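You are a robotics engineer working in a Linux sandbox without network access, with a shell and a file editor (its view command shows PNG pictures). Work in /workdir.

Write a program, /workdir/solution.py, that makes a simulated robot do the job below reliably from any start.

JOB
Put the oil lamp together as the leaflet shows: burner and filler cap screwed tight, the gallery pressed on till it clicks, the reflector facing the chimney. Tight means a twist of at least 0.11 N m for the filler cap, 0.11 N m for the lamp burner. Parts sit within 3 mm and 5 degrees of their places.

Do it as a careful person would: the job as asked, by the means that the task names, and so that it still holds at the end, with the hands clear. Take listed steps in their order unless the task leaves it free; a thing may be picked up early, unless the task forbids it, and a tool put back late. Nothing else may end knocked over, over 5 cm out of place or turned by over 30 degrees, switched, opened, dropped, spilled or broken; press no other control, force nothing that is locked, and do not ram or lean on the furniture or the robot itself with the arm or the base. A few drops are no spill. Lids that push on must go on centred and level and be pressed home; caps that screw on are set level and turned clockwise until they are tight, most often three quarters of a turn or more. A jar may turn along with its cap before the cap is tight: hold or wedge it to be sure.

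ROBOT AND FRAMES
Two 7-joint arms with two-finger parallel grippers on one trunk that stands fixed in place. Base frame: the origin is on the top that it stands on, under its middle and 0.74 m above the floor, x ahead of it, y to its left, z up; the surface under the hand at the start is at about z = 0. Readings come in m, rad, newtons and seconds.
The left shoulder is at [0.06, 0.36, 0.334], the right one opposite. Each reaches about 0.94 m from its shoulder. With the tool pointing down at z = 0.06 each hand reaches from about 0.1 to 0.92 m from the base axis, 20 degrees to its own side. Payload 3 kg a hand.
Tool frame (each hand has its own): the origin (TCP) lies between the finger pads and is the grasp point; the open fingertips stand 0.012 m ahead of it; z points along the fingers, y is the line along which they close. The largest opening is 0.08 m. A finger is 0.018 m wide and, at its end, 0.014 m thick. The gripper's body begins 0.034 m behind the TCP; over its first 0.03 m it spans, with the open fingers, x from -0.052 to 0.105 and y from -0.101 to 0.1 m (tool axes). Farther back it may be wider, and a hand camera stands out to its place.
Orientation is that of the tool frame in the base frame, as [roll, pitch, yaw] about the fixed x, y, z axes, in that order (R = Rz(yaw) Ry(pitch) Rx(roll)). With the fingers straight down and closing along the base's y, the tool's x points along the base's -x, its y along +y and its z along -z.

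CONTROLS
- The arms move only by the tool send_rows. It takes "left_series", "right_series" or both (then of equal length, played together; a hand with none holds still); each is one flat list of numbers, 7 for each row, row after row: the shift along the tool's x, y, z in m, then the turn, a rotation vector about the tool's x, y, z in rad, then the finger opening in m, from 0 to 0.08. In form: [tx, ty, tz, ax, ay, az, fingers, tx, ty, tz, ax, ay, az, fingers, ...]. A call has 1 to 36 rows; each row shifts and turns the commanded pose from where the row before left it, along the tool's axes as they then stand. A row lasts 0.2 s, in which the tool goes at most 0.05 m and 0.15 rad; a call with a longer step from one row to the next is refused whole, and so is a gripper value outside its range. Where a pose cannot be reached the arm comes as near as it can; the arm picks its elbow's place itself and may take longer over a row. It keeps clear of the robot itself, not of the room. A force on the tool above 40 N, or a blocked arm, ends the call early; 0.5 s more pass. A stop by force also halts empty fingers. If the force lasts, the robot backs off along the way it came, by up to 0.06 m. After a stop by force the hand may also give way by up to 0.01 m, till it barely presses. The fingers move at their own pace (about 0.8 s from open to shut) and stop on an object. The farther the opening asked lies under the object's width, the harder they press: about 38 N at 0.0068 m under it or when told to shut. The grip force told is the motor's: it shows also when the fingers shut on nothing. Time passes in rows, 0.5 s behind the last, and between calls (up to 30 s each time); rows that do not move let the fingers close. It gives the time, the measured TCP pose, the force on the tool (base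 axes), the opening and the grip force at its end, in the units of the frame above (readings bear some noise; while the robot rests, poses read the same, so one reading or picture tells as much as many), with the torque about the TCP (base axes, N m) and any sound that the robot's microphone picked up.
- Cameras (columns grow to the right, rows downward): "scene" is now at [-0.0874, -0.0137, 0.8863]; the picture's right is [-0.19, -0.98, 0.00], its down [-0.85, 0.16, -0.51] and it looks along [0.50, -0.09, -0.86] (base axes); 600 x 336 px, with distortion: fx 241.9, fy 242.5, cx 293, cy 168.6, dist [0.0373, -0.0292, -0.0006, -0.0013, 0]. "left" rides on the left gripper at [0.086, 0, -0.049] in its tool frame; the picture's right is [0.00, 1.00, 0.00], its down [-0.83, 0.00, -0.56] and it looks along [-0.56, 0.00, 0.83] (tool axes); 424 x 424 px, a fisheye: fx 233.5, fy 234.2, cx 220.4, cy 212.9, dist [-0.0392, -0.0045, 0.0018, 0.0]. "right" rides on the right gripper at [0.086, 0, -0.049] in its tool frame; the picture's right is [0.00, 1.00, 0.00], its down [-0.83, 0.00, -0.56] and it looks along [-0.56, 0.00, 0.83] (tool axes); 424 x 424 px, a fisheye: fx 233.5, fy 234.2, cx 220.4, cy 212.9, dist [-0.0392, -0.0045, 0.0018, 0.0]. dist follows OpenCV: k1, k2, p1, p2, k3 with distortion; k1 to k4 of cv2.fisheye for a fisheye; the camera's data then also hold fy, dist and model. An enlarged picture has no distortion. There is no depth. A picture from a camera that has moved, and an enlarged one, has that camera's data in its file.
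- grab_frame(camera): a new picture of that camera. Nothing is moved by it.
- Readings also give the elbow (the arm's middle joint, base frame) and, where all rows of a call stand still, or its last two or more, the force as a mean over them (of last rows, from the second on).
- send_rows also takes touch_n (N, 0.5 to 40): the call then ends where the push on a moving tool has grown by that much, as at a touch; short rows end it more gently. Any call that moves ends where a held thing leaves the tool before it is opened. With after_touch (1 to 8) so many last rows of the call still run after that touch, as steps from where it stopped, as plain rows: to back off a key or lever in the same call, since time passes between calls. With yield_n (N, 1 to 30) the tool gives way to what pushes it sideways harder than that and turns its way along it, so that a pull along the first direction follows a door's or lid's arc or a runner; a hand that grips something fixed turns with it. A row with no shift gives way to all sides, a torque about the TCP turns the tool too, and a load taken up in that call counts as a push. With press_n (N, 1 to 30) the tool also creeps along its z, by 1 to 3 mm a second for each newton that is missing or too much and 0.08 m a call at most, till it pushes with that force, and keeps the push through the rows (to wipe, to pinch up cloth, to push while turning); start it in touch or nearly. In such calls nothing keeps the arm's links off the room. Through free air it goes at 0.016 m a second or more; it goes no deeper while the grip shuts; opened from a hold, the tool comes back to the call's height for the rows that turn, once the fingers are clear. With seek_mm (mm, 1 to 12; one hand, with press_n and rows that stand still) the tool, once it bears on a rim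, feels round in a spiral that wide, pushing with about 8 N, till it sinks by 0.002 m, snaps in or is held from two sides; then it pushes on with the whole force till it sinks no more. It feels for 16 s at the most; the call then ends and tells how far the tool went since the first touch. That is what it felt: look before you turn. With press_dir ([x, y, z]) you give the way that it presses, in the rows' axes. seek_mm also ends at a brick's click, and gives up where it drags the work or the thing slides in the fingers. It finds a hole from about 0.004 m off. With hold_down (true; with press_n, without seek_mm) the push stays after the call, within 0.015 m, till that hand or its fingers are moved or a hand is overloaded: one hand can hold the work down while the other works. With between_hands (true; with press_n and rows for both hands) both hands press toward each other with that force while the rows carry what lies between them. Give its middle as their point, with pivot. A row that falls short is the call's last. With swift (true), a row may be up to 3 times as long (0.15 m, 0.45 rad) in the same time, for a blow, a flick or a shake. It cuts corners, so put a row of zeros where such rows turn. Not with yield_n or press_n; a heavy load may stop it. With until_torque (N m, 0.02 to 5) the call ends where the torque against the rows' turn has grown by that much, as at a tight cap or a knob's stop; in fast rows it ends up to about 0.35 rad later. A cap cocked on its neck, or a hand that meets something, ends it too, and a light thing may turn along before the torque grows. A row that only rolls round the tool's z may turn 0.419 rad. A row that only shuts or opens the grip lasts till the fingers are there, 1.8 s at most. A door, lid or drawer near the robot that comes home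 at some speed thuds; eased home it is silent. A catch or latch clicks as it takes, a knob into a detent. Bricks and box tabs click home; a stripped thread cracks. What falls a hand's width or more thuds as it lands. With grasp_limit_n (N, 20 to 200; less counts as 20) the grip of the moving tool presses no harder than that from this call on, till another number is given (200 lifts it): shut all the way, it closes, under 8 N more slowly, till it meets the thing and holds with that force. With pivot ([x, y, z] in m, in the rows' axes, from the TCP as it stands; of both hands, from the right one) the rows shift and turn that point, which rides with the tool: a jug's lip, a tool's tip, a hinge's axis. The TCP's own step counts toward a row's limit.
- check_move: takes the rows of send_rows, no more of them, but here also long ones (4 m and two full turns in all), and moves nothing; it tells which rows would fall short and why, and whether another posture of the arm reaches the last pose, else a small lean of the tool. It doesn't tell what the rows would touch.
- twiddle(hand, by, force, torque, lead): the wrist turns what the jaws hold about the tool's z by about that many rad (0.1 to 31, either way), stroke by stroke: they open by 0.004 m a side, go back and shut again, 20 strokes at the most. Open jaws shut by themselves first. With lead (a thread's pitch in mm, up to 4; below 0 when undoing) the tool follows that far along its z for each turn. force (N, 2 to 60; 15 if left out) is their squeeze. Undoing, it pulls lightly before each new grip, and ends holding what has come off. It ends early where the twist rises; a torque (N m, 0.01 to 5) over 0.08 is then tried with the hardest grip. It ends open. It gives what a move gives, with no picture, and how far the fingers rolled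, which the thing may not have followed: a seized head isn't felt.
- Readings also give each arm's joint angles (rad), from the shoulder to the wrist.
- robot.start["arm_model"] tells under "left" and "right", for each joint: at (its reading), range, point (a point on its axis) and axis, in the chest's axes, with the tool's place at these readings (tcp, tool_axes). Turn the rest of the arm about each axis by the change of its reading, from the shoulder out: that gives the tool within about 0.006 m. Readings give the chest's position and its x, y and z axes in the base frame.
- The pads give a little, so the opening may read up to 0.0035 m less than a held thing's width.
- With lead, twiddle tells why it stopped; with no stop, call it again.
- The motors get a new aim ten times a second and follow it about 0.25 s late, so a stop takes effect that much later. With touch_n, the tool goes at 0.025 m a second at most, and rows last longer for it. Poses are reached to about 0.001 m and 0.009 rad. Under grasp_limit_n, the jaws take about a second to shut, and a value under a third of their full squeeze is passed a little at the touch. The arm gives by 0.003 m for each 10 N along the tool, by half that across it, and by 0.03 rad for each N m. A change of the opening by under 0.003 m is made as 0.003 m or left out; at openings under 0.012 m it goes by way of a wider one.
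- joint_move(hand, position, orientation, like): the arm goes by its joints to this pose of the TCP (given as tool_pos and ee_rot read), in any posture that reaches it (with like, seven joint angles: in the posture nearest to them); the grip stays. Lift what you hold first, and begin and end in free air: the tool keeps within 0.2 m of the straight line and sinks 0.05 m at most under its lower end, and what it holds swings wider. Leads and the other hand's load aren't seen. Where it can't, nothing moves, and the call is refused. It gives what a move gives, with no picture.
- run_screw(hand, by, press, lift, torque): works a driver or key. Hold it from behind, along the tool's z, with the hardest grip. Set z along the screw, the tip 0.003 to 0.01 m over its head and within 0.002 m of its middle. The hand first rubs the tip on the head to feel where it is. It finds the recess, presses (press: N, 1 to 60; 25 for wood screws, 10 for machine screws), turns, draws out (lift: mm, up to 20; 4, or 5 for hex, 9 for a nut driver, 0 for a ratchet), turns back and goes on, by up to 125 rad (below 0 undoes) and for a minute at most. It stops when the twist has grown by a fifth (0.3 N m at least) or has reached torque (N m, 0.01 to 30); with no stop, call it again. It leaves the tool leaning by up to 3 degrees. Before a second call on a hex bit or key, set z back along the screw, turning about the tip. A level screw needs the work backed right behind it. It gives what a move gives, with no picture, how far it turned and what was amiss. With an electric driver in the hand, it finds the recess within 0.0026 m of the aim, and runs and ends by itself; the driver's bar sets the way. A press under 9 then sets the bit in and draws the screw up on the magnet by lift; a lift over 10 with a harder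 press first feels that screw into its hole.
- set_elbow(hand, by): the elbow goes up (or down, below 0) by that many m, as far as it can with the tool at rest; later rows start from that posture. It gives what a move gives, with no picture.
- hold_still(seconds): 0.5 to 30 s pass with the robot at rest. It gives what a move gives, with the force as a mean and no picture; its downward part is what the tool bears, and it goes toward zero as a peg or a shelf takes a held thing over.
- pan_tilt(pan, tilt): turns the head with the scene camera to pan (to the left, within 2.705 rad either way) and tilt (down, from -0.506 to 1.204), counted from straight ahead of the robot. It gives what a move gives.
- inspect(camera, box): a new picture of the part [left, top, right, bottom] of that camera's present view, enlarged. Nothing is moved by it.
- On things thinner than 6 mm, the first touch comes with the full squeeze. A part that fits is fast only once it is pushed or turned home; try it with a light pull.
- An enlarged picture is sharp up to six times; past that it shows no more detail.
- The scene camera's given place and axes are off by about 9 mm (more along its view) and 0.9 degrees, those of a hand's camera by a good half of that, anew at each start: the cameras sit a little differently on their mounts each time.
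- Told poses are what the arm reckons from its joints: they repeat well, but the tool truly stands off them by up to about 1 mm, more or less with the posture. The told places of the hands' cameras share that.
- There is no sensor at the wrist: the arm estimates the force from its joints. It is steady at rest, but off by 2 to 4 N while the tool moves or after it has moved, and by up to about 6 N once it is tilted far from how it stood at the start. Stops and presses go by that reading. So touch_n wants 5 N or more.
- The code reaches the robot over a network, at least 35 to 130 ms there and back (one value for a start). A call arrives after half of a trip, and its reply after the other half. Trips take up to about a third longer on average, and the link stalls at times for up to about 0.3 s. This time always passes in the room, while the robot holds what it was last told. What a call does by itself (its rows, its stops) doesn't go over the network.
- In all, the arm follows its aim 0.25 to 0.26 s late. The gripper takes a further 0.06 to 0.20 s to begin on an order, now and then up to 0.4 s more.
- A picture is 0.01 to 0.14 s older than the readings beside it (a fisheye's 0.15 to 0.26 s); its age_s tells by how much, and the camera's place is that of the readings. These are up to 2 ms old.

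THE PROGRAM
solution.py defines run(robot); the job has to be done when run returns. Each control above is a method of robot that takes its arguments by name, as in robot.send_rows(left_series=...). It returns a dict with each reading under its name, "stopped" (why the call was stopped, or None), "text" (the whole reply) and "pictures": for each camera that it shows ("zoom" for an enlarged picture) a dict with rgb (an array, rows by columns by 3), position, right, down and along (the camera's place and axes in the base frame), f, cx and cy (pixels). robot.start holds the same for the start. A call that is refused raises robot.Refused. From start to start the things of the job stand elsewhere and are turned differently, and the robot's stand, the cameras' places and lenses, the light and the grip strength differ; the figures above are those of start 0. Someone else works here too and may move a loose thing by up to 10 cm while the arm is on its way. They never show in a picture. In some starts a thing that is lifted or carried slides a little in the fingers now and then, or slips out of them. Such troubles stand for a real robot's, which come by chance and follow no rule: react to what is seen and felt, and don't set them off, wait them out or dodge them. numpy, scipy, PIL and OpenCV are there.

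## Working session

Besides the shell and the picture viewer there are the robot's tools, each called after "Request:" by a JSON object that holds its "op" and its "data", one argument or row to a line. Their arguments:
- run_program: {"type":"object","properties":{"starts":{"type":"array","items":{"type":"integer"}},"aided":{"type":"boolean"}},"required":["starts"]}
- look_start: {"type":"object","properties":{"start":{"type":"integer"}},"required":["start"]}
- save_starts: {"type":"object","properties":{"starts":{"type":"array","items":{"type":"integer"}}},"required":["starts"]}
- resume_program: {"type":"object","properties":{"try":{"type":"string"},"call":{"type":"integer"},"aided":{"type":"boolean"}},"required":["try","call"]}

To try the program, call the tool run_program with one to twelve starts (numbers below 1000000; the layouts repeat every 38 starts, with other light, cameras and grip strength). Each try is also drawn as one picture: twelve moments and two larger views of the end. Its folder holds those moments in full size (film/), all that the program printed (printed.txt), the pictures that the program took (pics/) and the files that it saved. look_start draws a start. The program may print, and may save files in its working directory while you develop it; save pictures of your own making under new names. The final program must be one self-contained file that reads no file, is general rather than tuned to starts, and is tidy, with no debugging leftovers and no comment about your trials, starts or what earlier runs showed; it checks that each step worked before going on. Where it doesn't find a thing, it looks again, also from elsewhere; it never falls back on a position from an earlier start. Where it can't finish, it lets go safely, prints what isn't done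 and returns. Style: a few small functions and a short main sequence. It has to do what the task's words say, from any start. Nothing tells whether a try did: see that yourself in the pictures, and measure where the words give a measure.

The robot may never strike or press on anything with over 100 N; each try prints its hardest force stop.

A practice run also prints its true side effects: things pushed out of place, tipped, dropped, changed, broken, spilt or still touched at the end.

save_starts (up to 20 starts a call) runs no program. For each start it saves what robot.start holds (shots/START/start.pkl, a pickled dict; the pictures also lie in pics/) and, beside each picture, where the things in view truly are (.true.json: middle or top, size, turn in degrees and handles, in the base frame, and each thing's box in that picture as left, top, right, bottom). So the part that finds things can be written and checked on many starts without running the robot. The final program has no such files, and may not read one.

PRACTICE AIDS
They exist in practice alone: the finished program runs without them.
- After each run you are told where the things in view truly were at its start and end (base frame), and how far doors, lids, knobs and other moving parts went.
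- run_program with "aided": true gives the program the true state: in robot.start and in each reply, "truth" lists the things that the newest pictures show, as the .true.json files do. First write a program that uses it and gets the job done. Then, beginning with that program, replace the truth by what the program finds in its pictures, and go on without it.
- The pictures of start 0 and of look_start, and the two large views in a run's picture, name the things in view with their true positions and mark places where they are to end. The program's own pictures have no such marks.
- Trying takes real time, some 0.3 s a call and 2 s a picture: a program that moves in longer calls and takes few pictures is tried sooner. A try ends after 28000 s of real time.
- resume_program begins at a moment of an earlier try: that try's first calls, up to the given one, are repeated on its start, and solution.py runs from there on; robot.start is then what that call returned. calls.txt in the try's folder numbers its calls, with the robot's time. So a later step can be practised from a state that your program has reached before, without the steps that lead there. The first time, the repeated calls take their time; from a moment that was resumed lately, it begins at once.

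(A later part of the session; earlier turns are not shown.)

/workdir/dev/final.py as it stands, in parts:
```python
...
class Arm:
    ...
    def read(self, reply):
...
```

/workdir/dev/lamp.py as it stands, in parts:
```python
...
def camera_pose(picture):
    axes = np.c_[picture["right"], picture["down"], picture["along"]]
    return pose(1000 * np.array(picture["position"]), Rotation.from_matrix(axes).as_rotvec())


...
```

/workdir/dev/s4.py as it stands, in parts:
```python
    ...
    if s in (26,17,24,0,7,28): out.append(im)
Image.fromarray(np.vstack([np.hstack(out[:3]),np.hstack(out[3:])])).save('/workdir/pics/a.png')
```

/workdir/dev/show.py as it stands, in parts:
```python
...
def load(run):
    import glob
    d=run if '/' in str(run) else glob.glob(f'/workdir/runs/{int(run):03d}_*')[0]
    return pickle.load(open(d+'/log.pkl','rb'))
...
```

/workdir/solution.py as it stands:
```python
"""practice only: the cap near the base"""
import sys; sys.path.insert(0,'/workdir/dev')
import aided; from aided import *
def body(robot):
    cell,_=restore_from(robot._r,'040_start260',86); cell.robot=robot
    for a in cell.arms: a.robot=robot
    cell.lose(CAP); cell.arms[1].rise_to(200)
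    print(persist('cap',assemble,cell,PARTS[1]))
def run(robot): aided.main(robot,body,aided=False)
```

```bash
cd /workdir; cut -c1-200 runs/042_start260/out.txt | head -70
```

```text
  locate ['filler cap'] [133.   236.88  -0.  ] 201.5
    route 62 [0, np.int32(62), np.int32(78), np.int32(1)] 9.7 [-12.  50.]
  found filler cap [176.15 284.69  -0.01] 1.0 1.83
  REFUSED left [-0.49 -0.16  0.81  3.03 -2.67 -0.25 -0.85] [176.21 284.69  93.56]
  REFUSED left [-0.49 -0.16  0.81  3.03 -2.67 -0.25 -0.85] [176.21 284.69  93.56]
  REFUSED left [-0.29 -0.32  0.7   3.01 -2.34  0.   -1.  ] [278.15 251.9  111.2 ]
  REFUSED left [-0.29 -0.32  0.7   3.01 -2.34  0.   -1.  ] [278.15 251.9  111.2 ]
  impossible right 1.23 [-0.21  0.21 -0.96] [ 0.  0. 60.] [ 1.01  0.65  0.37  1.92  0.09  0.45 -1.15]
  impossible right 1.28 [-0.23  0.18 -0.96] [ 0.  0. 60.] [ 0.99  0.67  0.38  1.9   0.1   0.51 -1.28]
  impossible right 1.32 [-0.18  0.23 -0.96] [ 0.  0. 60.] [ 1.03  0.64  0.34  1.95  0.09  0.4  -1.01]
filler cap right cost 0.74 tilt 0.45 0.45 22 32 [ 0.  0. 60.] [ 0.82  0.71  0.55  1.93  0.19  0.44 -1.43] 234.8
  loose [174.34 286.23  -0.16   0.     0.     0.  ] [-1.8   1.54] 0.89 T[175.0, 286.0, 13.0, 0.0]
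  grip 30.5 [ 0.  0. -0.]
  held 0 ([1.0, 0.6, 0.4, -1.1], 0.75) ([1.0, 0.6, 0.5, -0.5], 0.75) ([1.1, 0.6, 0.3, -6.5], 0.76)
  wide ([-0.9, -0.4, -5.1], 0.77) ([-0.9, -0.6, -9.5], 0.78) 247
  near [ 0.39 -0.27  0.17  2.23] [ 0.09 -0.04  0.06  0.32] 0.76 752
  held 0 ([0.0, 0.1, -0.0, -1.2], 0.75) ([0.0, 0.1, -0.0, -1.2], 0.75) ([0.2, 0.1, -0.2, -9.4], 0.76)
  @ 134
  aim [ 0.24 -0.01  0.27]
  in 138 [ 0.13 -0.22 11.58] [-0.4  1.  -1.3] True
  seek 139 [-0.25 -0.12  5.68] [0.6 0.  0.9]  it sank and bears a
  wide ([-0.1, 0.2, 0.3], 0.76) ([2.0, -0.2, -8.0], 0.74) 144
  near [ 0.26 -0.04 -0.23 -1.65] [-0.01 -0.01 -0.09 -0.96] 0.56 214
  held 0 ([-0.3, 0.0, -0.1, -0.7], 0.71) ([-0.5, 0.0, 0.0, -0.4], 0.71) ([-0.1, 0.1, -0.3, -10.4], 0.71)
  down [-0.5  -0.32  6.24]
  @ 145
  arc right 4.05 [ 0.65  0.16  0.14  2.45 -0.04  0.53 -2.86] 281.5
  wide ([0.2, -0.3, -1.8], 0.78) ([0.1, -1.0, -11.9], 0.78) 201
  near [ 0.19 -0.23  0.08  2.8 ] [ 0.06 -0.    0.05  0.42] 0.77 620
  fitted [ -0.34   0.1    5.76  -5.32 -12.12  -0.  ] 0.87 T[400.0, -14.0, 85.0, 72.0]
  turn 3.77 [0.8 1.9 4.2] [-0.16 -0.14  0.07] False
  wide ([-0.8, 0.1, -4.2], 0.77) ([-0.9, -0.5, -14.2], 0.76) 162
  near [ 0.27 -0.17 -0.16  0.59] [ 0.12  0.03 -0.07  1.5 ] 0.7 358
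  fitted [ 0.08  0.14  5.08  0.4  -0.25 -0.  ] 0.77 T[400.0, -14.0, 84.0, 71.0]
  turn 3.76 [-2.   1.7  4.5] [-0.11 -0.09 -0.03] False
  wide ([0.1, -0.2, -3.9], 0.78) ([-0.0, -1.2, -19.3], 0.78) 160
  near [ 0.1  -0.04  0.01  0.97] [0.06 0.04 0.02 1.03] 0.72 351
  fitted [-0.08  0.22  3.69 -0.81 -2.76 -0.  ] 0.76 T[400.0, -14.0, 82.0, 69.0]
  turn 3.73 [-0.3  2.   0.6] [-0.31 -0.04 -0.08] True
  wide ([-0.3, -0.4, -2.9], 0.8) ([-0.4, -1.4, -18.5], 0.79) 159
  near [ 0.14 -0.09 -0.01  1.05] [0.07 0.03 0.02 0.91] 0.73 338
  fitted [ 0.    0.16  2.23 -5.41 -9.04  0.  ] 0.77 T[400.0, -14.0, 81.0, 68.0]
  twiddle 175 338.9 None
  wide ([0.0, -0.0, -2.2], 0.8) ([-0.0, -1.3, -23.7], 0.79) 157
  near [ 0.25 -0.13  0.01  0.26] [ 0.14 -0.01  0.03  0.99] 0.74 331
  fitted [-0.09  0.22  1.98 -2.09 -5.47  0.  ] 0.77 T[401.0, -15.0, 81.0, 68.0]
  turn 0.47 [-0.4  1.1 -0.2] [-0.19 -0.07  0.  ] True
  wide ([-0.4, -0.2, -4.5], 0.8) ([-0.5, -1.0, -17.3], 0.8) 159
  near [ 0.24 -0.09  0.12  2.22] [0.16 0.02 0.06 1.66] 0.72 354
  fitted [ 0.05  0.16  1.85 -3.51 -5.05  0.  ] 0.77 T[401.0, -15.0, 81.0, 68.0]
  twiddle 189 360.1 None
  wide ([-0.2, -0.1, -4.5], 0.8) ([-0.3, -0.7, -15.7], 0.81) 159
  near [ 0.31 -0.01 -0.26  2.81] [ 0.07  0.08 -0.03  1.62] 0.74 344
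  fitted [-0.07  0.22  1.36 -3.54 -6.79 -0.  ] 0.76 T[401.0, -15.0, 80.0, 67.0]
  turn 0.32 [-0.7  0.5 -0.2] [-0.16 -0.17  0.01] True
  wide ([-0.3, -0.1, -4.6], 0.8) ([-0.4, -1.1, -20.0], 0.82) 160
  near [ 0.26 -0.07  0.14  3.  ] [0.23 0.04 0.07 2.38] 0.75 340
  fitted [ 0.01  0.27  1.35 -2.7  -5.99  0.  ] 0.77 T[401.0, -15.0, 80.0, 67.0]
  twiddle 203 380.7 None
  wide ([-0.2, -0.3, -5.3], 0.82) ([-0.3, -1.0, -17.9], 0.82) 159
  near [ 0.28 -0.04  0.03  2.5 ] [0.26 0.03 0.07 2.58] 0.76 355
  fitted [0.14 0.1  1.53 1.59 7.28 0.  ] 0.77 T[402.0, -15.0, 80.0, 67.0]
  turn 2.14 [-1.9 -0.6  0. ] [-0.28 -0.11 -0.06] True
  wide ([-0.2, -0.2, -3.4], 0.82) ([-0.3, -0.9, -14.2], 0.82) 157
  near [ 0.1   0.02 -0.02  1.99] [0.11 0.05 0.02 1.56] 0.76 335
  fitted [0.15 0.19 0.53 0.3  0.72 0.  ] 0.77 T[402.0, -15.0, 79.0, 66.0]
  ! 217 410.2 None the twist at the wrist rose to the torque asked for [ 0.01  0.39  0.71  2.42 -0.56  0.48 -2.12] [400.7 -15.2  89.6] [ 0.   0.7 -0.4]
  twiddle 217 410.2 the twist at the wrist rose to the torque asked for
  wide ([-0.2, 0.0, -4.2], 0.81) ([-0.2, -1.1, -22.4], 0.82) 154
  near [ 0.27 -0.05  0.02  2.16] [0.22 0.05 0.06 2.19] 0.77 325
```

```bash
cd /workdir; cp dev/final.py solution.py; cp dev/final.py final_043.py; grep -c DBG solution.py; python3 -c "import ast;ast.parse(open('solution.py').read())"
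```

```text
0
```

Request:
{"op": "run_program", "data": {
  "starts": [263,264,265,266,267,268,269,270,271,272,273,274],
  "aided": false
}}

```text
start 263: the program ran to its end; ended at 1040 s after 645 calls; force stops 0; side effects: none; picture: runs/043_start263/film.png
truly, at the start (base frame, m): oil lamp font middle [0.388, -0.008, 0.056], turned 109.0 degrees; filler sieve middle [0.322, 0.184, 0.011], turned -86.0 degrees; round wick middle [0.37, 0.4, 0.045], turned -90.0 degrees; flame spreader middle [0.213, 0.161, 0.014], turned 149.0 degrees; glass chimney middle [0.162, -0.092, 0.075], turned 48.0 degrees; lamp reflector middle [0.392, -0.207, 0.097], turned -77.0 degrees; filler cap middle [0.106, 0.1, 0.013], turned 74.0 degrees; lamp burner middle [0.475, 0.314, 0.022], turned 102.0 degrees; chimney gallery middle [0.221, -0.295, 0.013], turned 126.0 degrees; slotted block middle [0.395, -0.206, 0.018], turned -77.0 degrees; lamp leaflet middle [0.657, 0.001, 0.133], turned -103.0 degrees; lamp parts rack middle [0.37, 0.33, 0.008], turned -90.0 degrees
truly, at the end (base frame, m): oil lamp font middle [0.384, 0.001, 0.056], turned 113.0 degrees; filler sieve middle [0.364, 0.066, 0.076], turned -63.0 degrees; round wick middle [0.386, 0.013, 0.071], turned 143.0 degrees; flame spreader middle [0.386, 0.013, 0.112], turned -35.0 degrees; glass chimney middle [0.386, 0.012, 0.169], turned 78.0 degrees; lamp reflector middle [0.31, -0.018, 0.111], turned 113.0 degrees; filler cap middle [0.364, 0.067, 0.079], turned 75.0 degrees; lamp burner middle [0.386, 0.013, 0.085], turned 85.0 degrees; chimney gallery middle [0.386, 0.013, 0.102], turned -159.0 degrees
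flame spreader: it is not as it was seen
chimney: it is not as it was seen
The lamp is put together.

start 264: the program ran to its end; ended at 899 s after 588 calls; force stops 0; side effects: none; picture: runs/043_start264/film.png
truly, at the start (base frame, m): oil lamp font middle [0.196, 0.099, 0.056], turned 106.0 degrees; filler sieve middle [0.503, 0.316, 0.011], turned 53.0 degrees; round wick middle [0.367, 0.294, 0.045], turned -79.0 degrees; flame spreader middle [0.319, -0.144, 0.014], turned -102.0 degrees; glass chimney middle [0.252, -0.366, 0.075], turned -164.0 degrees; lamp reflector middle [0.315, -0.229, 0.097], turned -65.0 degrees; filler cap middle [0.325, 0.382, 0.013], turned 158.0 degrees; lamp burner middle [0.182, 0.352, 0.022], turned 8.0 degrees; chimney gallery middle [0.284, -0.067, 0.013], turned -33.0 degrees; lamp leaflet middle [0.645, -0.072, 0.133], turned -81.0 degrees; lamp parts rack middle [0.38, 0.226, 0.008], turned -79.0 degrees; slotted block middle [0.318, -0.228, 0.018], turned -65.0 degrees
truly, at the end (base frame, m): oil lamp font middle [0.196, 0.1, 0.056], turned 106.0 degrees; filler sieve middle [0.184, 0.166, 0.076], turned -96.0 degrees; round wick middle [0.2, 0.111, 0.071], turned -67.0 degrees; flame spreader middle [0.2, 0.111, 0.112], turned 109.0 degrees; glass chimney middle [0.2, 0.112, 0.169], turned 143.0 degrees; lamp reflector middle [0.12, 0.089, 0.111], turned 106.0 degrees; filler cap middle [0.184, 0.167, 0.079], turned -152.0 degrees; lamp burner middle [0.2, 0.111, 0.085], turned -37.0 degrees; chimney gallery middle [0.2, 0.111, 0.102], turned 118.0 degrees
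filler sieve: the fingers missed it
The lamp is put together.

start 265: the program ran to its end; ended at 821 s after 551 calls; force stops 0; side effects: none; picture: runs/043_start265/film.png
truly, at the start (base frame, m): oil lamp font middle [0.265, 0.033, 0.056], turned 58.0 degrees; filler sieve middle [0.269, 0.297, 0.009], turned -52.0 degrees; round wick middle [0.316, 0.347, 0.045], turned -82.0 degrees; flame spreader middle [0.406, 0.241, 0.014], turned -155.0 degrees; glass chimney middle [0.263, -0.274, 0.075], turned 36.0 degrees; lamp reflector middle [0.404, -0.254, 0.097], turned -86.0 degrees; filler cap middle [0.434, 0.164, 0.013], turned 153.0 degrees; lamp burner middle [0.157, 0.195, 0.022], turned 2.0 degrees; chimney gallery middle [0.169, -0.144, 0.013], turned 18.0 degrees; slotted block middle [0.408, -0.254, 0.018], turned -86.0 degrees; lamp leaflet middle [0.644, 0.072, 0.133], turned -83.0 degrees; lamp parts rack middle [0.326, 0.277, 0.008], turned -82.0 degrees
truly, at the end (base frame, m): oil lamp font middle [0.266, 0.033, 0.056], turned 57.0 degrees; round wick middle [0.277, 0.037, 0.071], turned 87.0 degrees; flame spreader middle [0.277, 0.037, 0.112], turned -98.0 degrees; glass chimney middle [0.277, 0.037, 0.169], turned -20.0 degrees; lamp reflector middle [0.208, 0.083, 0.111], turned 58.0 degrees; filler cap middle [0.309, 0.086, 0.079], turned 142.0 degrees; lamp burner middle [0.277, 0.038, 0.085], turned -84.0 degrees; chimney gallery middle [0.277, 0.038, 0.102], turned 14.0 degrees
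filler sieve: it is not as it was seen
The lamp is put together.

start 266: the program ran to its end; ended at 769 s after 531 calls; force stops 0; side effects: none; picture: runs/043_start266/film.png
truly, at the start (base frame, m): oil lamp font middle [0.204, -0.143, 0.056], turned -4.0 degrees; filler sieve middle [0.33, 0.34, 0.011], turned -90.0 degrees; round wick middle [0.462, 0.148, 0.045], turned -91.0 degrees; flame spreader middle [0.298, 0.013, 0.014], turned -99.0 degrees; glass chimney middle [0.333, -0.447, 0.075], turned 83.0 degrees; lamp reflector middle [0.311, -0.307, 0.097], turned -85.0 degrees; filler cap middle [0.41, -0.093, 0.013], turned -134.0 degrees; lamp burner middle [0.35, 0.045, 0.022], turned -83.0 degrees; chimney gallery middle [0.435, -0.236, 0.013], turned 94.0 degrees; slotted block middle [0.314, -0.306, 0.018], turned -85.0 degrees; lamp parts rack middle [0.461, 0.078, 0.008], turned -91.0 degrees; lamp leaflet middle [0.673, -0.159, 0.133], turned -92.0 degrees
truly, at the end (base frame, m): oil lamp font middle [0.204, -0.143, 0.056], turned -3.0 degrees; filler sieve middle [0.271, -0.153, 0.076], turned -30.0 degrees; round wick middle [0.214, -0.151, 0.071], turned -129.0 degrees; flame spreader middle [0.214, -0.15, 0.112], turned -102.0 degrees; glass chimney middle [0.214, -0.15, 0.169], turned 164.0 degrees; lamp reflector middle [0.218, -0.068, 0.111], turned -1.0 degrees; filler cap middle [0.272, -0.154, 0.079], turned -47.0 degrees; lamp burner middle [0.214, -0.151, 0.085], turned -49.0 degrees; chimney gallery middle [0.214, -0.151, 0.102], turned 92.0 degrees
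The lamp is put together.

start 267: the program ran to its end; ended at 838 s after 526 calls; force stops 0; side effects: none; picture: runs/043_start267/film.png
truly, at the start (base frame, m): oil lamp font middle [0.296, 0.017, 0.056], turned 103.0 degrees; filler sieve middle [0.278, 0.353, 0.011], turned 66.0 degrees; round wick middle [0.516, 0.267, 0.045], turned -97.0 degrees; flame spreader middle [0.192, 0.331, 0.014], turned -174.0 degrees; glass chimney middle [0.124, -0.193, 0.075], turned 21.0 degrees; lamp reflector middle [0.309, -0.286, 0.097], turned -91.0 degrees; filler cap middle [0.297, 0.207, 0.013], turned -26.0 degrees; lamp burner middle [0.324, 0.444, 0.022], turned 154.0 degrees; chimney gallery middle [0.486, -0.014, 0.013], turned -110.0 degrees; lamp parts rack middle [0.507, 0.198, 0.008], turned -97.0 degrees; lamp leaflet middle [0.673, 0.065, 0.133], turned -92.0 degrees; slotted block middle [0.312, -0.286, 0.018], turned -91.0 degrees
truly, at the end (base frame, m): oil lamp font middle [0.296, 0.017, 0.056], turned 103.0 degrees; round wick middle [0.3, 0.028, 0.071], turned -17.0 degrees; flame spreader middle [0.301, 0.028, 0.112], turned -154.0 degrees; glass chimney middle [0.3, 0.028, 0.169], turned 57.0 degrees; lamp reflector middle [0.221, 0.009, 0.11], turned 101.0 degrees; filler cap middle [0.287, 0.085, 0.079], turned 168.0 degrees; lamp burner middle [0.3, 0.028, 0.085], turned 81.0 degrees; chimney gallery middle [0.3, 0.028, 0.102], turned -44.0 degrees
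chimney: it is not as it was seen
The lamp is put together.

start 268: the program ran to its end; ended at 969 s after 614 calls; force stops 0; side effects: none; picture: runs/043_start268/film.png
truly, at the start (base frame, m): oil lamp font middle [0.355, -0.108, 0.056], turned -160.0 degrees; filler sieve middle [0.118, 0.233, 0.011], turned 61.0 degrees; round wick middle [0.39, 0.223, 0.045], turned -99.0 degrees; flame spreader middle [0.289, 0.234, 0.014], turned 97.0 degrees; glass chimney middle [0.299, -0.356, 0.075], turned -107.0 degrees; lamp reflector middle [0.425, -0.286, 0.097], turned -99.0 degrees; filler cap middle [0.602, 0.159, 0.013], turned 115.0 degrees; lamp burner middle [0.479, 0.114, 0.022], turned -92.0 degrees; chimney gallery middle [0.164, -0.018, 0.013], turned 63.0 degrees; slotted block middle [0.428, -0.287, 0.018], turned -99.0 degrees; lamp leaflet middle [0.665, -0.099, 0.133], turned -87.0 degrees; lamp parts rack middle [0.38, 0.154, 0.008], turned -99.0 degrees
truly, at the end (base frame, m): oil lamp font middle [0.353, -0.108, 0.056], turned -162.0 degrees; round wick middle [0.342, -0.103, 0.071], turned -107.0 degrees; flame spreader middle [0.342, -0.104, 0.112], turned 70.0 degrees; glass chimney middle [0.342, -0.104, 0.169], turned 20.0 degrees; lamp reflector middle [0.367, -0.183, 0.111], turned -161.0 degrees; filler cap middle [0.287, -0.122, 0.079], turned 79.0 degrees; lamp burner middle [0.342, -0.104, 0.085], turned -93.0 degrees; chimney gallery middle [0.342, -0.104, 0.102], turned 119.0 degrees
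filler sieve: the fingers missed it
filler sieve: the fingers missed it
filler cap: it is not as it was seen
The lamp is put together.

start 269: the program ran to its end; ended at 905 s after 557 calls; force stops 0; side effects: none; picture: runs/043_start269/film.png
truly, at the start (base frame, m): oil lamp font middle [0.3, 0.0, 0.056], turned -129.0 degrees; filler sieve middle [0.145, 0.255, 0.011], turned 114.0 degrees; round wick middle [0.27, 0.351, 0.045], turned -86.0 degrees; flame spreader middle [0.105, 0.186, 0.014], turned -35.0 degrees; glass chimney middle [0.194, -0.265, 0.075], turned 44.0 degrees; lamp reflector middle [0.36, -0.233, 0.097], turned -113.0 degrees; filler cap middle [0.451, 0.286, 0.013], turned 166.0 degrees; lamp burner middle [0.043, 0.128, 0.022], turned 130.0 degrees; chimney gallery middle [0.424, -0.383, 0.013], turned 138.0 degrees; lamp leaflet middle [0.569, -0.074, 0.133], turned -93.0 degrees; slotted block middle [0.363, -0.234, 0.018], turned -113.0 degrees; lamp parts rack middle [0.275, 0.282, 0.008], turned -86.0 degrees
truly, at the end (base frame, m): 
flame spreader: it is not as it was seen
flame spreader: it is not as it was seen
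flame spreader: it is not as it was seen
flame spreader: it is not as it was seen
flame spreader: it is not as it was seen
flame spreader: it is not as it was seen
flame spreader: it is not as it was seen
flame spreader: it is not as it was seen
flame spreader: it is not as it was seen
flame spreader: it is not as it was seen
Not done: flame spreader, gallery, chimney, reflector

start 270: the program ran to its end; ended at 829 s after 547 calls; force stops 0; side effects: none; picture: runs/043_start270/film.png
truly, at the start (base frame, m): oil lamp font middle [0.327, -0.04, 0.056], turned -90.0 degrees; filler sieve middle [0.251, 0.078, 0.011], turned 94.0 degrees; round wick middle [0.459, 0.317, 0.045], turned -93.0 degrees; flame spreader middle [0.402, 0.078, 0.014], turned 50.0 degrees; glass chimney middle [0.175, -0.224, 0.075], turned 52.0 degrees; lamp reflector middle [0.378, -0.278, 0.097], turned -61.0 degrees; filler cap middle [0.475, -0.05, 0.013], turned 121.0 degrees; lamp burner middle [0.286, 0.15, 0.022], turned 125.0 degrees; chimney gallery middle [0.176, -0.016, 0.013], turned 174.0 degrees; lamp leaflet middle [0.675, -0.138, 0.133], turned -87.0 degrees; slotted block middle [0.381, -0.277, 0.018], turned -61.0 degrees; lamp parts rack middle [0.456, 0.247, 0.008], turned -93.0 degrees
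truly, at the end (base frame, m): oil lamp font middle [0.327, -0.041, 0.056], turned -90.0 degrees; round wick middle [0.32, -0.05, 0.071], turned -135.0 degrees; flame spreader middle [0.32, -0.05, 0.112], turned 72.0 degrees; glass chimney middle [0.32, -0.05, 0.169], turned 97.0 degrees; lamp reflector middle [0.402, -0.05, 0.11], turned -88.0 degrees; filler cap middle [0.32, -0.108, 0.079], turned 151.0 degrees; lamp burner middle [0.32, -0.05, 0.085], turned 134.0 degrees; chimney gallery middle [0.32, -0.05, 0.102], turned 122.0 degrees
burner: the fingers missed it
The lamp is put together.

start 271: the program ran to its end; ended at 816 s after 527 calls; force stops 0; side effects: none; picture: runs/043_start271/film.png
truly, at the start (base frame, m): oil lamp font middle [0.283, -0.012, 0.056], turned -65.0 degrees; filler sieve middle [0.487, 0.097, 0.011], turned -16.0 degrees; round wick middle [0.427, 0.375, 0.045], turned -87.0 degrees; flame spreader middle [0.242, 0.308, 0.014], turned -104.0 degrees; glass chimney middle [0.322, -0.276, 0.075], turned -90.0 degrees; lamp reflector middle [0.471, -0.248, 0.097], turned -94.0 degrees; filler cap middle [0.371, 0.168, 0.013], turned -28.0 degrees; lamp burner middle [0.22, 0.224, 0.022], turned -31.0 degrees; chimney gallery middle [0.086, -0.157, 0.013], turned -136.0 degrees; lamp leaflet middle [0.662, 0.109, 0.133], turned -81.0 degrees; lamp parts rack middle [0.43, 0.305, 0.008], turned -87.0 degrees; slotted block middle [0.475, -0.248, 0.018], turned -94.0 degrees
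truly, at the end (base frame, m): oil lamp font middle [0.283, -0.012, 0.056], turned -65.0 degrees; filler sieve middle [0.306, -0.076, 0.076], turned -95.0 degrees; round wick middle [0.281, -0.023, 0.071], turned -147.0 degrees; flame spreader middle [0.282, -0.024, 0.112], turned -34.0 degrees; glass chimney middle [0.281, -0.025, 0.169], turned 10.0 degrees; lamp reflector middle [0.356, 0.01, 0.111], turned -64.0 degrees; filler cap middle [0.305, -0.077, 0.079], turned -49.0 degrees; lamp burner middle [0.281, -0.024, 0.085], turned -89.0 degrees; chimney gallery middle [0.281, -0.024, 0.102], turned 76.0 degrees
filler sieve: it is not as it was seen
The lamp is put together.

start 272: the program ran to its end; ended at 779 s after 516 calls; force stops 0; side effects: none; picture: runs/043_start272/film.png
truly, at the start (base frame, m): oil lamp font middle [0.289, -0.029, 0.056], turned -90.0 degrees; filler sieve middle [0.481, 0.233, 0.011], turned 126.0 degrees; round wick middle [0.321, 0.327, 0.045], turned -89.0 degrees; flame spreader middle [0.168, 0.217, 0.014], turned -143.0 degrees; glass chimney middle [0.298, -0.459, 0.075], turned 34.0 degrees; lamp reflector middle [0.37, -0.286, 0.097], turned -93.0 degrees; filler cap middle [0.131, -0.094, 0.013], turned 115.0 degrees; lamp burner middle [0.23, 0.195, 0.022], turned 108.0 degrees; chimney gallery middle [0.222, -0.277, 0.013], turned 157.0 degrees; lamp leaflet middle [0.561, -0.158, 0.133], turned -83.0 degrees; slotted block middle [0.373, -0.286, 0.018], turned -93.0 degrees
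truly, at the end (base frame, m): oil lamp font middle [0.289, -0.03, 0.056], turned -91.0 degrees; filler sieve middle [0.282, -0.097, 0.076], turned 66.0 degrees; round wick middle [0.282, -0.04, 0.071], turned 80.0 degrees; flame spreader middle [0.282, -0.04, 0.112], turned -56.0 degrees; glass chimney middle [0.282, -0.039, 0.169], turned 123.0 degrees; lamp reflector middle [0.365, -0.041, 0.111], turned -89.0 degrees; filler cap middle [0.281, -0.097, 0.079], turned 34.0 degrees; lamp burner middle [0.282, -0.039, 0.085], turned 54.0 degrees; chimney gallery middle [0.282, -0.039, 0.102], turned 89.0 degrees
The lamp is put together.

start 273: the program ran to its end; ended at 823 s after 543 calls; force stops 0; side effects: none; picture: runs/043_start273/film.png
truly, at the start (base frame, m): oil lamp font middle [0.348, -0.102, 0.056], turned -144.0 degrees; filler sieve middle [0.179, 0.011, 0.011], turned -109.0 degrees; round wick middle [0.374, 0.22, 0.045], turned -90.0 degrees; flame spreader middle [0.238, 0.239, 0.014], turned 103.0 degrees; glass chimney middle [0.245, -0.428, 0.075], turned 94.0 degrees; lamp reflector middle [0.359, -0.389, 0.097], turned -58.0 degrees; filler cap middle [0.464, 0.161, 0.013], turned 142.0 degrees; lamp burner middle [0.252, 0.313, 0.022], turned 111.0 degrees; chimney gallery middle [0.159, -0.15, 0.013], turned -111.0 degrees; lamp leaflet middle [0.635, -0.134, 0.133], turned -92.0 degrees; slotted block middle [0.362, -0.387, 0.018], turned -58.0 degrees; lamp parts rack middle [0.374, 0.15, 0.008], turned -90.0 degrees
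truly, at the end (base frame, m): oil lamp font middle [0.348, -0.102, 0.056], turned -145.0 degrees; round wick middle [0.336, -0.102, 0.071], turned -108.0 degrees; flame spreader middle [0.336, -0.102, 0.112], turned 70.0 degrees; glass chimney middle [0.337, -0.101, 0.169], turned 138.0 degrees; lamp reflector middle [0.384, -0.169, 0.111], turned -143.0 degrees; filler cap middle [0.289, -0.135, 0.079], turned 102.0 degrees; lamp burner middle [0.336, -0.101, 0.085], turned 54.0 degrees; chimney gallery middle [0.336, -0.101, 0.102], turned 172.0 degrees
burner: it has slipped from the fingers
The lamp is put together.

start 274: the program ran to its end; ended at 804 s after 527 calls; force stops 0; side effects: none; picture: runs/043_start274/film.png
truly, at the start (base frame, m): oil lamp font middle [0.287, 0.102, 0.056], turned 14.0 degrees; filler sieve middle [0.414, 0.263, 0.011], turned 88.0 degrees; round wick middle [0.35, 0.39, 0.045], turned -94.0 degrees; flame spreader middle [0.425, 0.143, 0.014], turned -78.0 degrees; glass chimney middle [0.042, -0.138, 0.075], turned 99.0 degrees; lamp reflector middle [0.374, -0.22, 0.097], turned -66.0 degrees; filler cap middle [0.292, 0.496, 0.013], turned 123.0 degrees; lamp burner middle [0.261, 0.332, 0.022], turned 43.0 degrees; chimney gallery middle [0.257, -0.103, 0.013], turned -61.0 degrees; lamp leaflet middle [0.663, 0.052, 0.133], turned -81.0 degrees; lamp parts rack middle [0.345, 0.32, 0.008], turned -94.0 degrees
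truly, at the end (base frame, m): oil lamp font middle [0.287, 0.102, 0.056], turned 14.0 degrees; filler sieve middle [0.355, 0.112, 0.076], turned 111.0 degrees; round wick middle [0.298, 0.098, 0.071], turned -68.0 degrees; flame spreader middle [0.298, 0.097, 0.112], turned -154.0 degrees; glass chimney middle [0.297, 0.098, 0.169], turned 137.0 degrees; lamp reflector middle [0.277, 0.178, 0.111], turned 14.0 degrees; filler cap middle [0.354, 0.112, 0.079], turned 41.0 degrees; lamp burner middle [0.298, 0.098, 0.085], turned -168.0 degrees; chimney gallery middle [0.298, 0.098, 0.102], turned -121.0 degrees
The lamp is put together.
```

```bash
cd /workdir; ls runs/043_start269/pics | wc -l; ls runs/043_start269/pics | tail -70 | tr '\n' ' '; tail -5 runs/043_start269/calls.txt
```

```text
252
342_zoom.json 342_zoom.png 343_zoom.json 343_zoom.png 350_zoom.json 350_zoom.png 351_zoom.json 351_zoom.png 357_zoom.json 357_zoom.png 358_zoom.json 358_zoom.png 365_zoom.json 365_zoom.png 366_zoom.json 366_zoom.png 372_zoom.json 372_zoom.png 373_zoom.json 373_zoom.png 378_zoom.json 378_zoom.png 379_zoom.json 379_zoom.png 384_zoom.json 384_zoom.png 385_zoom.json 385_zoom.png 391_zoom.json 391_zoom.png 392_zoom.json 392_zoom.png 403_zoom.json 403_zoom.png 410_zoom.json 410_zoom.png 436_zoom.json 436_zoom.png 443_zoom.json 443_zoom.png 467_zoom.json 467_zoom.png 474_zoom.json 474_zoom.png 486_zoom.json 486_zoom.png 492_zoom.json 492_zoom.png 505_zoom.json 505_zoom.png 511_zoom.json 511_zoom.png 524_zoom.json 524_zoom.png 531_zoom.json 531_zoom.png 543_zoom.json 543_zoom.png 551_zoom.json 551_zoom.png 563_zoom.json 563_zoom.png 571_zoom.json 571_zoom.png 583_zoom.json 583_zoom.png 590_zoom.json 590_zoom.png 603_zoom.json 603_zoom.png 545 896.2 s inspect
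546 897.9 s joint_move
547 899.9 s joint_move
548 902.6 s joint_move
549 904.6 s joint_move
```

View /workdir/runs/043_start269/film.png

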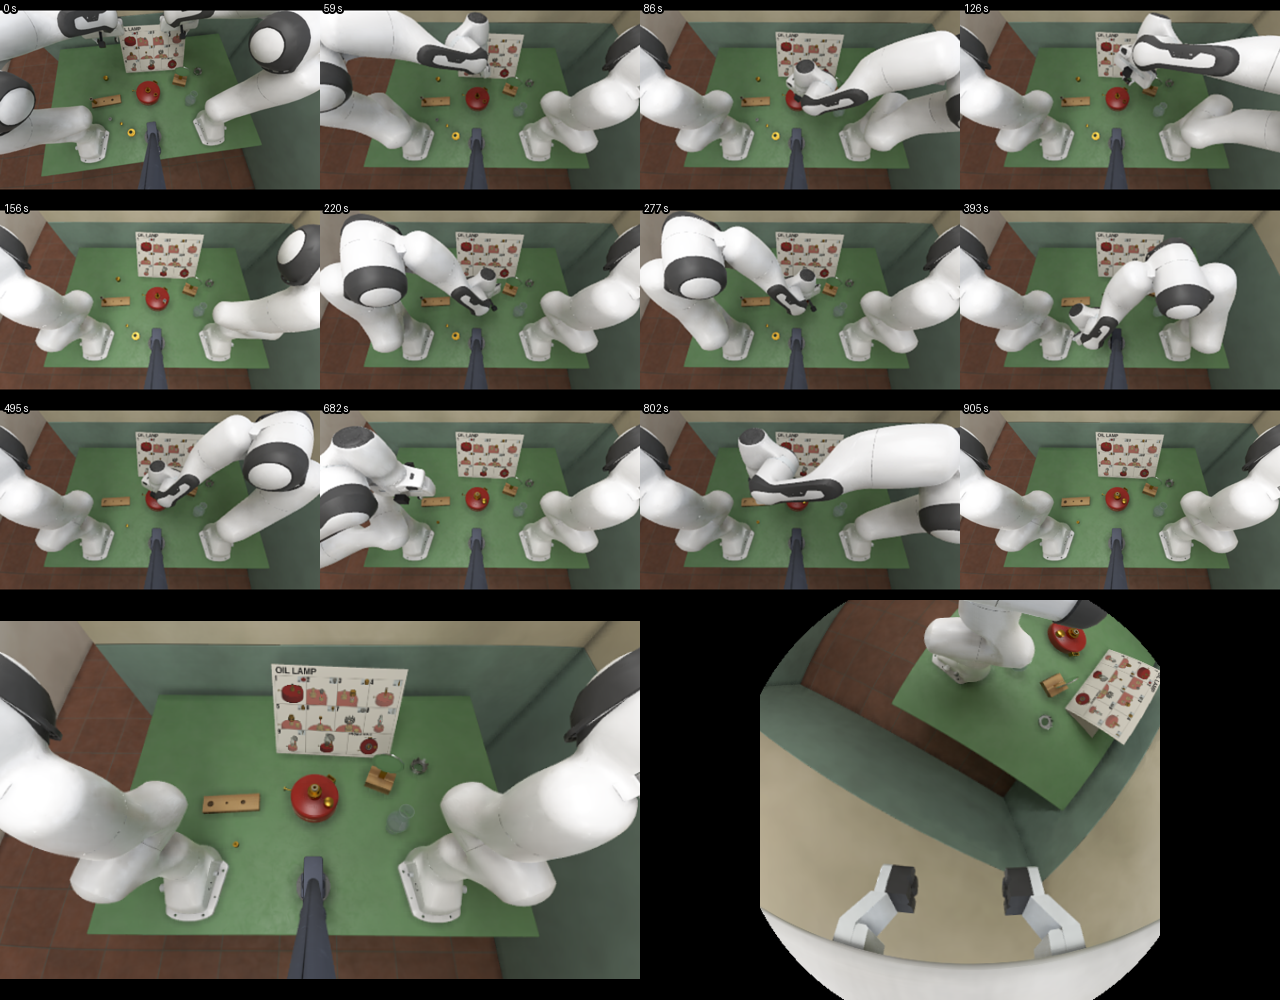

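```bash
cd /workdir; python3 - <<'EOF'
import cv2,json,numpy as np
ims=[]
for n in (403,410,436,443,467,474,486,492,505,511,524,531):
    im=cv2.imread(f'runs/043_start269/pics/{n}_zoom.png'); j=json.load(open(f'runs/043_start269/pics/{n}_zoom.json'))
    print(n,im.shape,np.round(j['position'],3),np.round(j['along'],2),round(j['f']))
    im=cv2.resize(im,(400,400)); cv2.putText(im,str(n),(5,20),0,.7,(255,255,255),2); ims.append(im)
cv2.imwrite('pics/a.png',np.vstack([np.hstack(ims[i:i+4]) for i in range(0,12,4)]))
EOF
grep -n "inspect" runs/043_start269/calls.txt | tail -22 | tr '\n' ';'
```

```text
403 (424, 424, 3) [0.148 0.111 0.137] [-0.28  0.49 -0.83] 716
410 (424, 424, 3) [0.186 0.156 0.438] [-0.53  0.19 -0.83] 326
436 (424, 424, 3) [0.174 0.154 0.098] [-0.34  0.8  -0.5 ] 554
443 (424, 424, 3) [0.221 0.245 0.438] [-0.56  0.   -0.83] 326
467 (424, 424, 3) [0.186 0.162 0.098] [-0.43  0.75 -0.5 ] 559
474 (424, 424, 3) [0.223 0.249 0.438] [-0.56 -0.   -0.83] 326
486 (424, 424, 3) [0.187 0.163 0.097] [-0.44  0.75 -0.5 ] 556
492 (424, 424, 3) [0.222 0.248 0.438] [-0.56  0.   -0.83] 328
505 (424, 424, 3) [0.186 0.162 0.097] [-0.44  0.75 -0.5 ] 560
511 (424, 424, 3) [0.222 0.248 0.438] [-0.56 -0.   -0.83] 326
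524 (424, 424, 3) [0.187 0.163 0.097] [-0.44  0.75 -0.5 ] 555
531 (424, 424, 3) [0.222 0.248 0.438] [-0.56  0.   -0.83] 326
345:345 548.5 s inspect;350:350 565.5 s inspect;351:351 566.5 s inspect;361:361 580.0 s inspect;368:368 594.5 s inspect;389:389 624.4 s inspect;396:396 639.5 s inspect;415:415 669.7 s inspect;421:421 683.1 s inspect;433:433 700.6 s inspect;439:439 714.4 s inspect;451:451 732.9 s inspect;457:457 747.4 s inspect;469:469 765.2 s inspect;476:476 780.3 s inspect;488:488 798.0 s inspect;495:495 811.6 s inspect;507:507 829.2 s inspect;514:514 844.1 s inspect;526:526 863.2 s inspect;533:533 878.2 s inspect;545:545 896.2 s inspect;
```

View /workdir/pics/a.png

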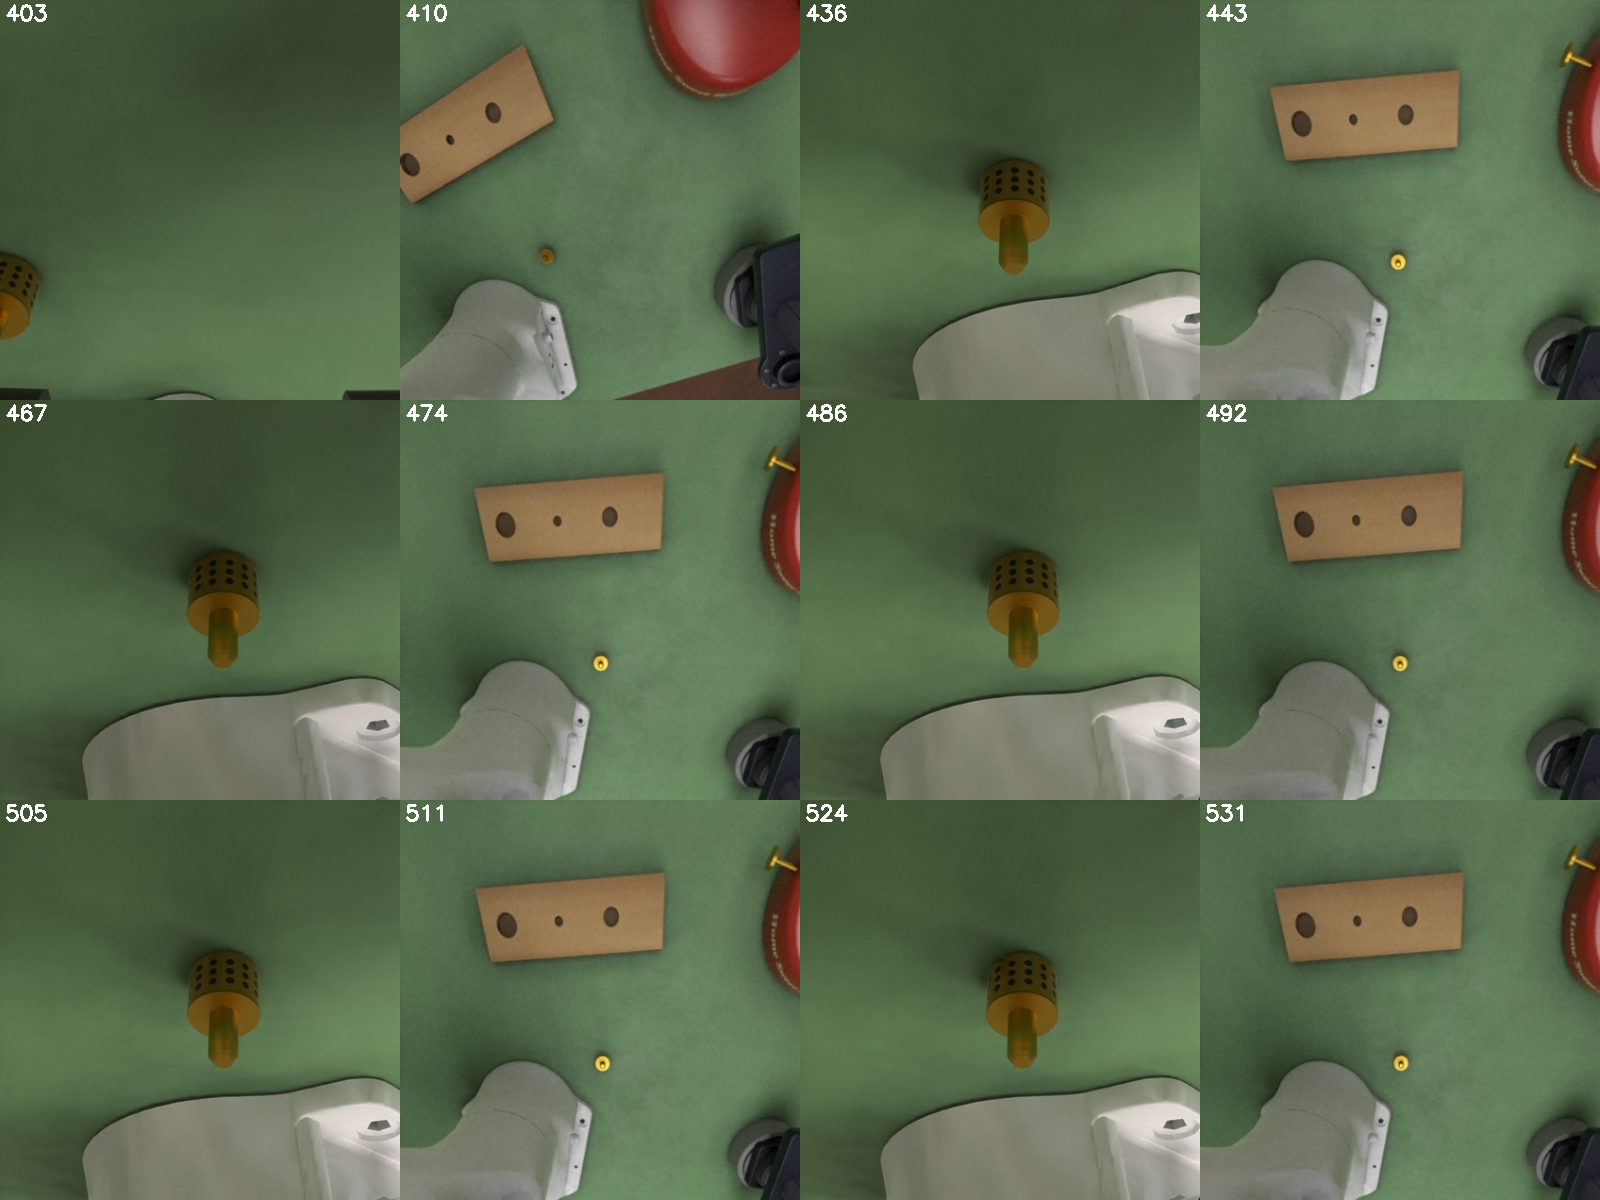

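```bash
cd /workdir; for s in 264 268; do echo == $s; sed -n 40,110p runs/043_start$s/calls.txt | awk '{printf "%s:%s ",$1,$4} END{print ""}'; ls runs/043_start$s/pics | grep png | sed -n 24,40p | tr '\n' ' '; echo; done; ls runs/043_start270/pics | grep png | tr '\n' ' ' | sed 's/_zoom.png//g'; awk '{printf "%s:%s ",$1,substr($4,1,4)} END{print ""}' runs/043_start270/calls.txt | cut -c1500-3200
```

```text
== 264
40:inspect 41:joint_move 42:joint_move 43:hold_still 44:inspect 45:joint_move 46:hold_still 47:inspect 48:joint_move 49:hold_still 50:inspect 51:check_move 52:check_move 53:check_move 54:check_move 55:joint_move 56:joint_move 57:joint_move 58:hold_still 59:inspect 60:send_rows 61:send_rows 62:send_rows 63:send_rows 64:joint_move 65:joint_move 66:joint_move 67:joint_move 68:joint_move 69:hold_still 70:inspect 71:joint_move 72:hold_still 73:inspect 74:joint_move 75:hold_still 76:inspect 77:joint_move 78:hold_still 79:inspect 80:joint_move 81:joint_move 82:joint_move 83:check_move 84:check_move 85:check_move 86:check_move 87:joint_move 88:joint_move 89:joint_move 90:joint_move 91:joint_move 92:hold_still 93:inspect 94:send_rows 95:send_rows 96:send_rows 97:send_rows 98:check_move 99:check_move 100:joint_move 101:joint_move 102:joint_move 103:hold_still 104:inspect 105:send_rows 106:hold_still 107:inspect 108:inspect 109:inspect 110:send_rows 
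062_zoom.png 073_zoom.png 086_zoom.png 090_zoom.png 093_zoom.png 097_zoom.png 113_zoom.png 126_zoom.png 129_zoom.png 130_zoom.png 131_zoom.png 134_zoom.png 137_zoom.png 141_zoom.png 142_zoom.png 143_zoom.png 147_zoom.png 
== 268
40:inspect 41:joint_move 42:hold_still 43:inspect 44:joint_move 45:hold_still 46:inspect 47:joint_move 48:hold_still 49:inspect 50:check_move 51:check_move 52:check_move 53:check_move 54:joint_move 55:joint_move 56:joint_move 57:hold_still 58:inspect 59:send_rows 60:send_rows 61:send_rows 62:send_rows 63:joint_move 64:joint_move 65:joint_move 66:joint_move 67:hold_still 68:inspect 69:joint_move 70:joint_move 71:joint_move 72:send_rows 73:joint_move 74:joint_move 75:joint_move 76:joint_move 77:check_move 78:check_move 79:check_move 80:check_move 81:joint_move 82:joint_move 83:joint_move 84:hold_still 85:inspect 86:send_rows 87:send_rows 88:send_rows 89:send_rows 90:joint_move 91:joint_move 92:joint_move 93:joint_move 94:hold_still 95:inspect 96:joint_move 97:joint_move 98:joint_move 99:send_rows 100:check_move 101:check_move 102:check_move 103:check_move 104:joint_move 105:joint_move 106:joint_move 107:hold_still 108:inspect 109:send_rows 110:send_rows 
060_zoom.png 071_zoom.png 084_zoom.png 108_zoom.png 120_zoom.png 138_zoom.png 150_zoom.png 153_zoom.png 154_zoom.png 155_zoom.png 159_zoom.png 163_zoom.png 164_zoom.png 165_zoom.png 170_zoom.png 171_zoom.png 181_zoom.png 
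000_left.png 000_right.png 000_scene.png 007_scene.png 008 009 010 011 012 013 014 015 016 017 018 019 026 031 035 039 048 052 056 060 071 084 087 088 089 093 096 097 098 103 104 118 131 134 135 136 140 143 146 147 148 156 157 165 166 172 173 181 182 190 191 198 199 205 206 214 215 220 221 227 228 234 235 245 257 260 261 262 265 269 270 271 275 276 289 303 306 309 313 325 337 340 341 342 345 348 349 350 361 362 369 370 378 379 386 387 395 396 401 402 408 409 419 430 434 435 436 439 442 445 448 451 452 453 457 458 467 479 482 483 484 487 494 495 496 501 502 510 520 523 524 525 528 531 534 535 536 541 542 553 566 569 570 571 574 577 580 583 584 585 589 590 end 180:send 181:send 182:send 183:hold 184:insp 185:insp 186:send 187:twid 188:send 189:hold 190:insp 191:insp 192:send 193:twid 194:send 195:hold 196:insp 197:insp 198:send 199:twid 200:send 201:hold 202:insp 203:insp 204:send 205:chec 206:chec 207:chec 208:chec 209:join 210:join 211:join 212:hold 213:insp 214:send 215:send 216:send 217:send 218:chec 219:chec 220:join 221:join 222:join 223:hold 224:insp 225:send 226:hold 227:insp 228:insp 229:insp 230:send 231:hold 232:insp 233:send 234:hold 235:insp 236:insp 237:insp 238:send 239:send 240:hold 241:insp 242:insp 243:join 244:join 245:join 246:chec 247:chec 248:chec 249:chec 250:join 251:join 252:join 253:hold 254:insp 255:send 256:send 257:send 258:send 259:send 260:join 261:join 262:join 263:join 264:join 265:join 266:hold 267:insp 268:join 269:hold 270:insp 271:join 272:hold 273:insp 274:join 275:hold 276:insp 277:join 278:join 279:chec 280:chec 281:chec 282:chec 283:join 284:join 285:join 286:hold 287:insp 288:send 289:send 290:send 291:send 292:chec 293:chec 294:join 295:join 296:join 297:hold 298:insp 299:send 300:hold 301:insp 302:insp 303:insp 304:send 305:hold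 306:insp 307:send 308:hold 309:insp 310:insp 311:insp 312:send 313:send 314:join 315:join 316:join 317:join 318:join 319:join 320:hold 321:insp 322:insp 323:send 324:send 325:send 326:send 327:send 328:hold 329:insp 330:insp 331:send 332:send 333:send 334:send 335:send 336:hold 337:insp 338:insp 339:send 340:send 341:send 342:send 343:send 344:hold 345:insp 346:insp 347:send 348:send 349:send 350:send 351:send 352:hold 353:insp 354:insp 355:send 356:twid 357:send 358:hold 359:insp 360:insp 361:send 362:twid 363:send 364:hold 365:insp 366:insp 367:send 368:c
```

```bash
cd /workdir; python3 - <<'EOF'
import cv2,json,numpy as np
ims=[]
for s,ns in ((264,(73,86,90,113)),(270,(289,303,306,325)),(268,(71,84,108,138))):
  for n in ns:
    im=cv2.imread(f'runs/043_start{s}/pics/{n:03d}_zoom.png'); j=json.load(open(f'runs/043_start{s}/pics/{n:03d}_zoom.json'))
    p=np.array(j['position']); a=np.array(j['along']); print(s,n,p.round(3),a.round(2),(p-a*(p[2]-.012)/a[2]).round(3))
    im=cv2.resize(im,(400,400)); cv2.putText(im,f'{s} {n}',(5,20),0,.7,(255,255,255),2); ims.append(im)
cv2.imwrite('pics/a.png',np.vstack([np.hstack(ims[i:i+4]) for i in range(0,12,4)]))
EOF
sed -n 58,64p runs/043_start264/calls.txt; sed -n 253,260p runs/043_start270/calls.txt; sed -n 57,63p runs/043_start268/calls.txt;  sed -n 84,90p runs/043_start268/calls.txt; sed -n 107,113p runs/043_start268/calls.txt
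```

```text
264 73 [0.439 0.244 0.135] [ 0.34  0.45 -0.82] [0.49  0.312 0.012]
264 86 [0.567 0.371 0.378] [-0.43 -0.36 -0.83] [0.377 0.211 0.012]
264 90 [0.436 0.373 0.135] [ 0.43 -0.36 -0.83] [0.5   0.32  0.012]
264 113 [0.567 0.334 0.161] [-0.28 -0.07 -0.96] [0.523 0.322 0.012]
270 289 [0.347 0.091 0.151] [-0.4   0.4  -0.83] [0.28  0.158 0.012]
270 303 [0.367 0.182 0.378] [-0.53 -0.19 -0.83] [0.133 0.096 0.012]
270 306 [0.355 0.309 0.282] [-0.1  -0.55 -0.83] [0.323 0.128 0.012]
270 325 [0.254 0.223 0.151] [ 0.56  0.   -0.83] [0.348 0.223 0.012]
268 71 [0.161 0.14  0.11 ] [-0.3   0.72 -0.62] [0.114 0.253 0.012]
268 84 [0.2   0.203 0.438] [-0.53  0.19 -0.83] [-0.072  0.299  0.012]
268 108 [0.097 0.236 0.185] [-0.19  0.05 -0.98] [0.064 0.246 0.012]
268 138 [0.109 0.251 0.184] [-0.07  0.19 -0.98] [0.097 0.284 0.012]
58 102.7 s hold_still
59 102.8 s inspect
60 104.2 s send_rows
61 105.6 s send_rows
62 106.3 s send_rows
63 107.7 s send_rows
64 109.9 s joint_move
253 374.3 s hold_still
254 374.3 s inspect
255 376.1 s send_rows
256 378.0 s send_rows
257 380.6 s send_rows
258 382.0 s send_rows
259 383.1 s send_rows
260 385.8 s joint_move
57 110.5 s hold_still
58 110.5 s inspect
59 113.6 s send_rows
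60 114.3 s send_rows
61 115.1 s send_rows
62 116.2 s send_rows
63 121.8 s joint_move
84 176.5 s hold_still
85 176.6 s inspect
86 178.0 s send_rows
87 178.8 s send_rows
88 179.5 s send_rows
89 182.5 s send_rows
90 185.1 s joint_move
107 229.8 s hold_still
108 229.8 s inspect
109 231.5 s send_rows
110 233.4 s send_rows
111 235.5 s send_rows
112 236.7 s send_rows
113 237.0 s check_move
```

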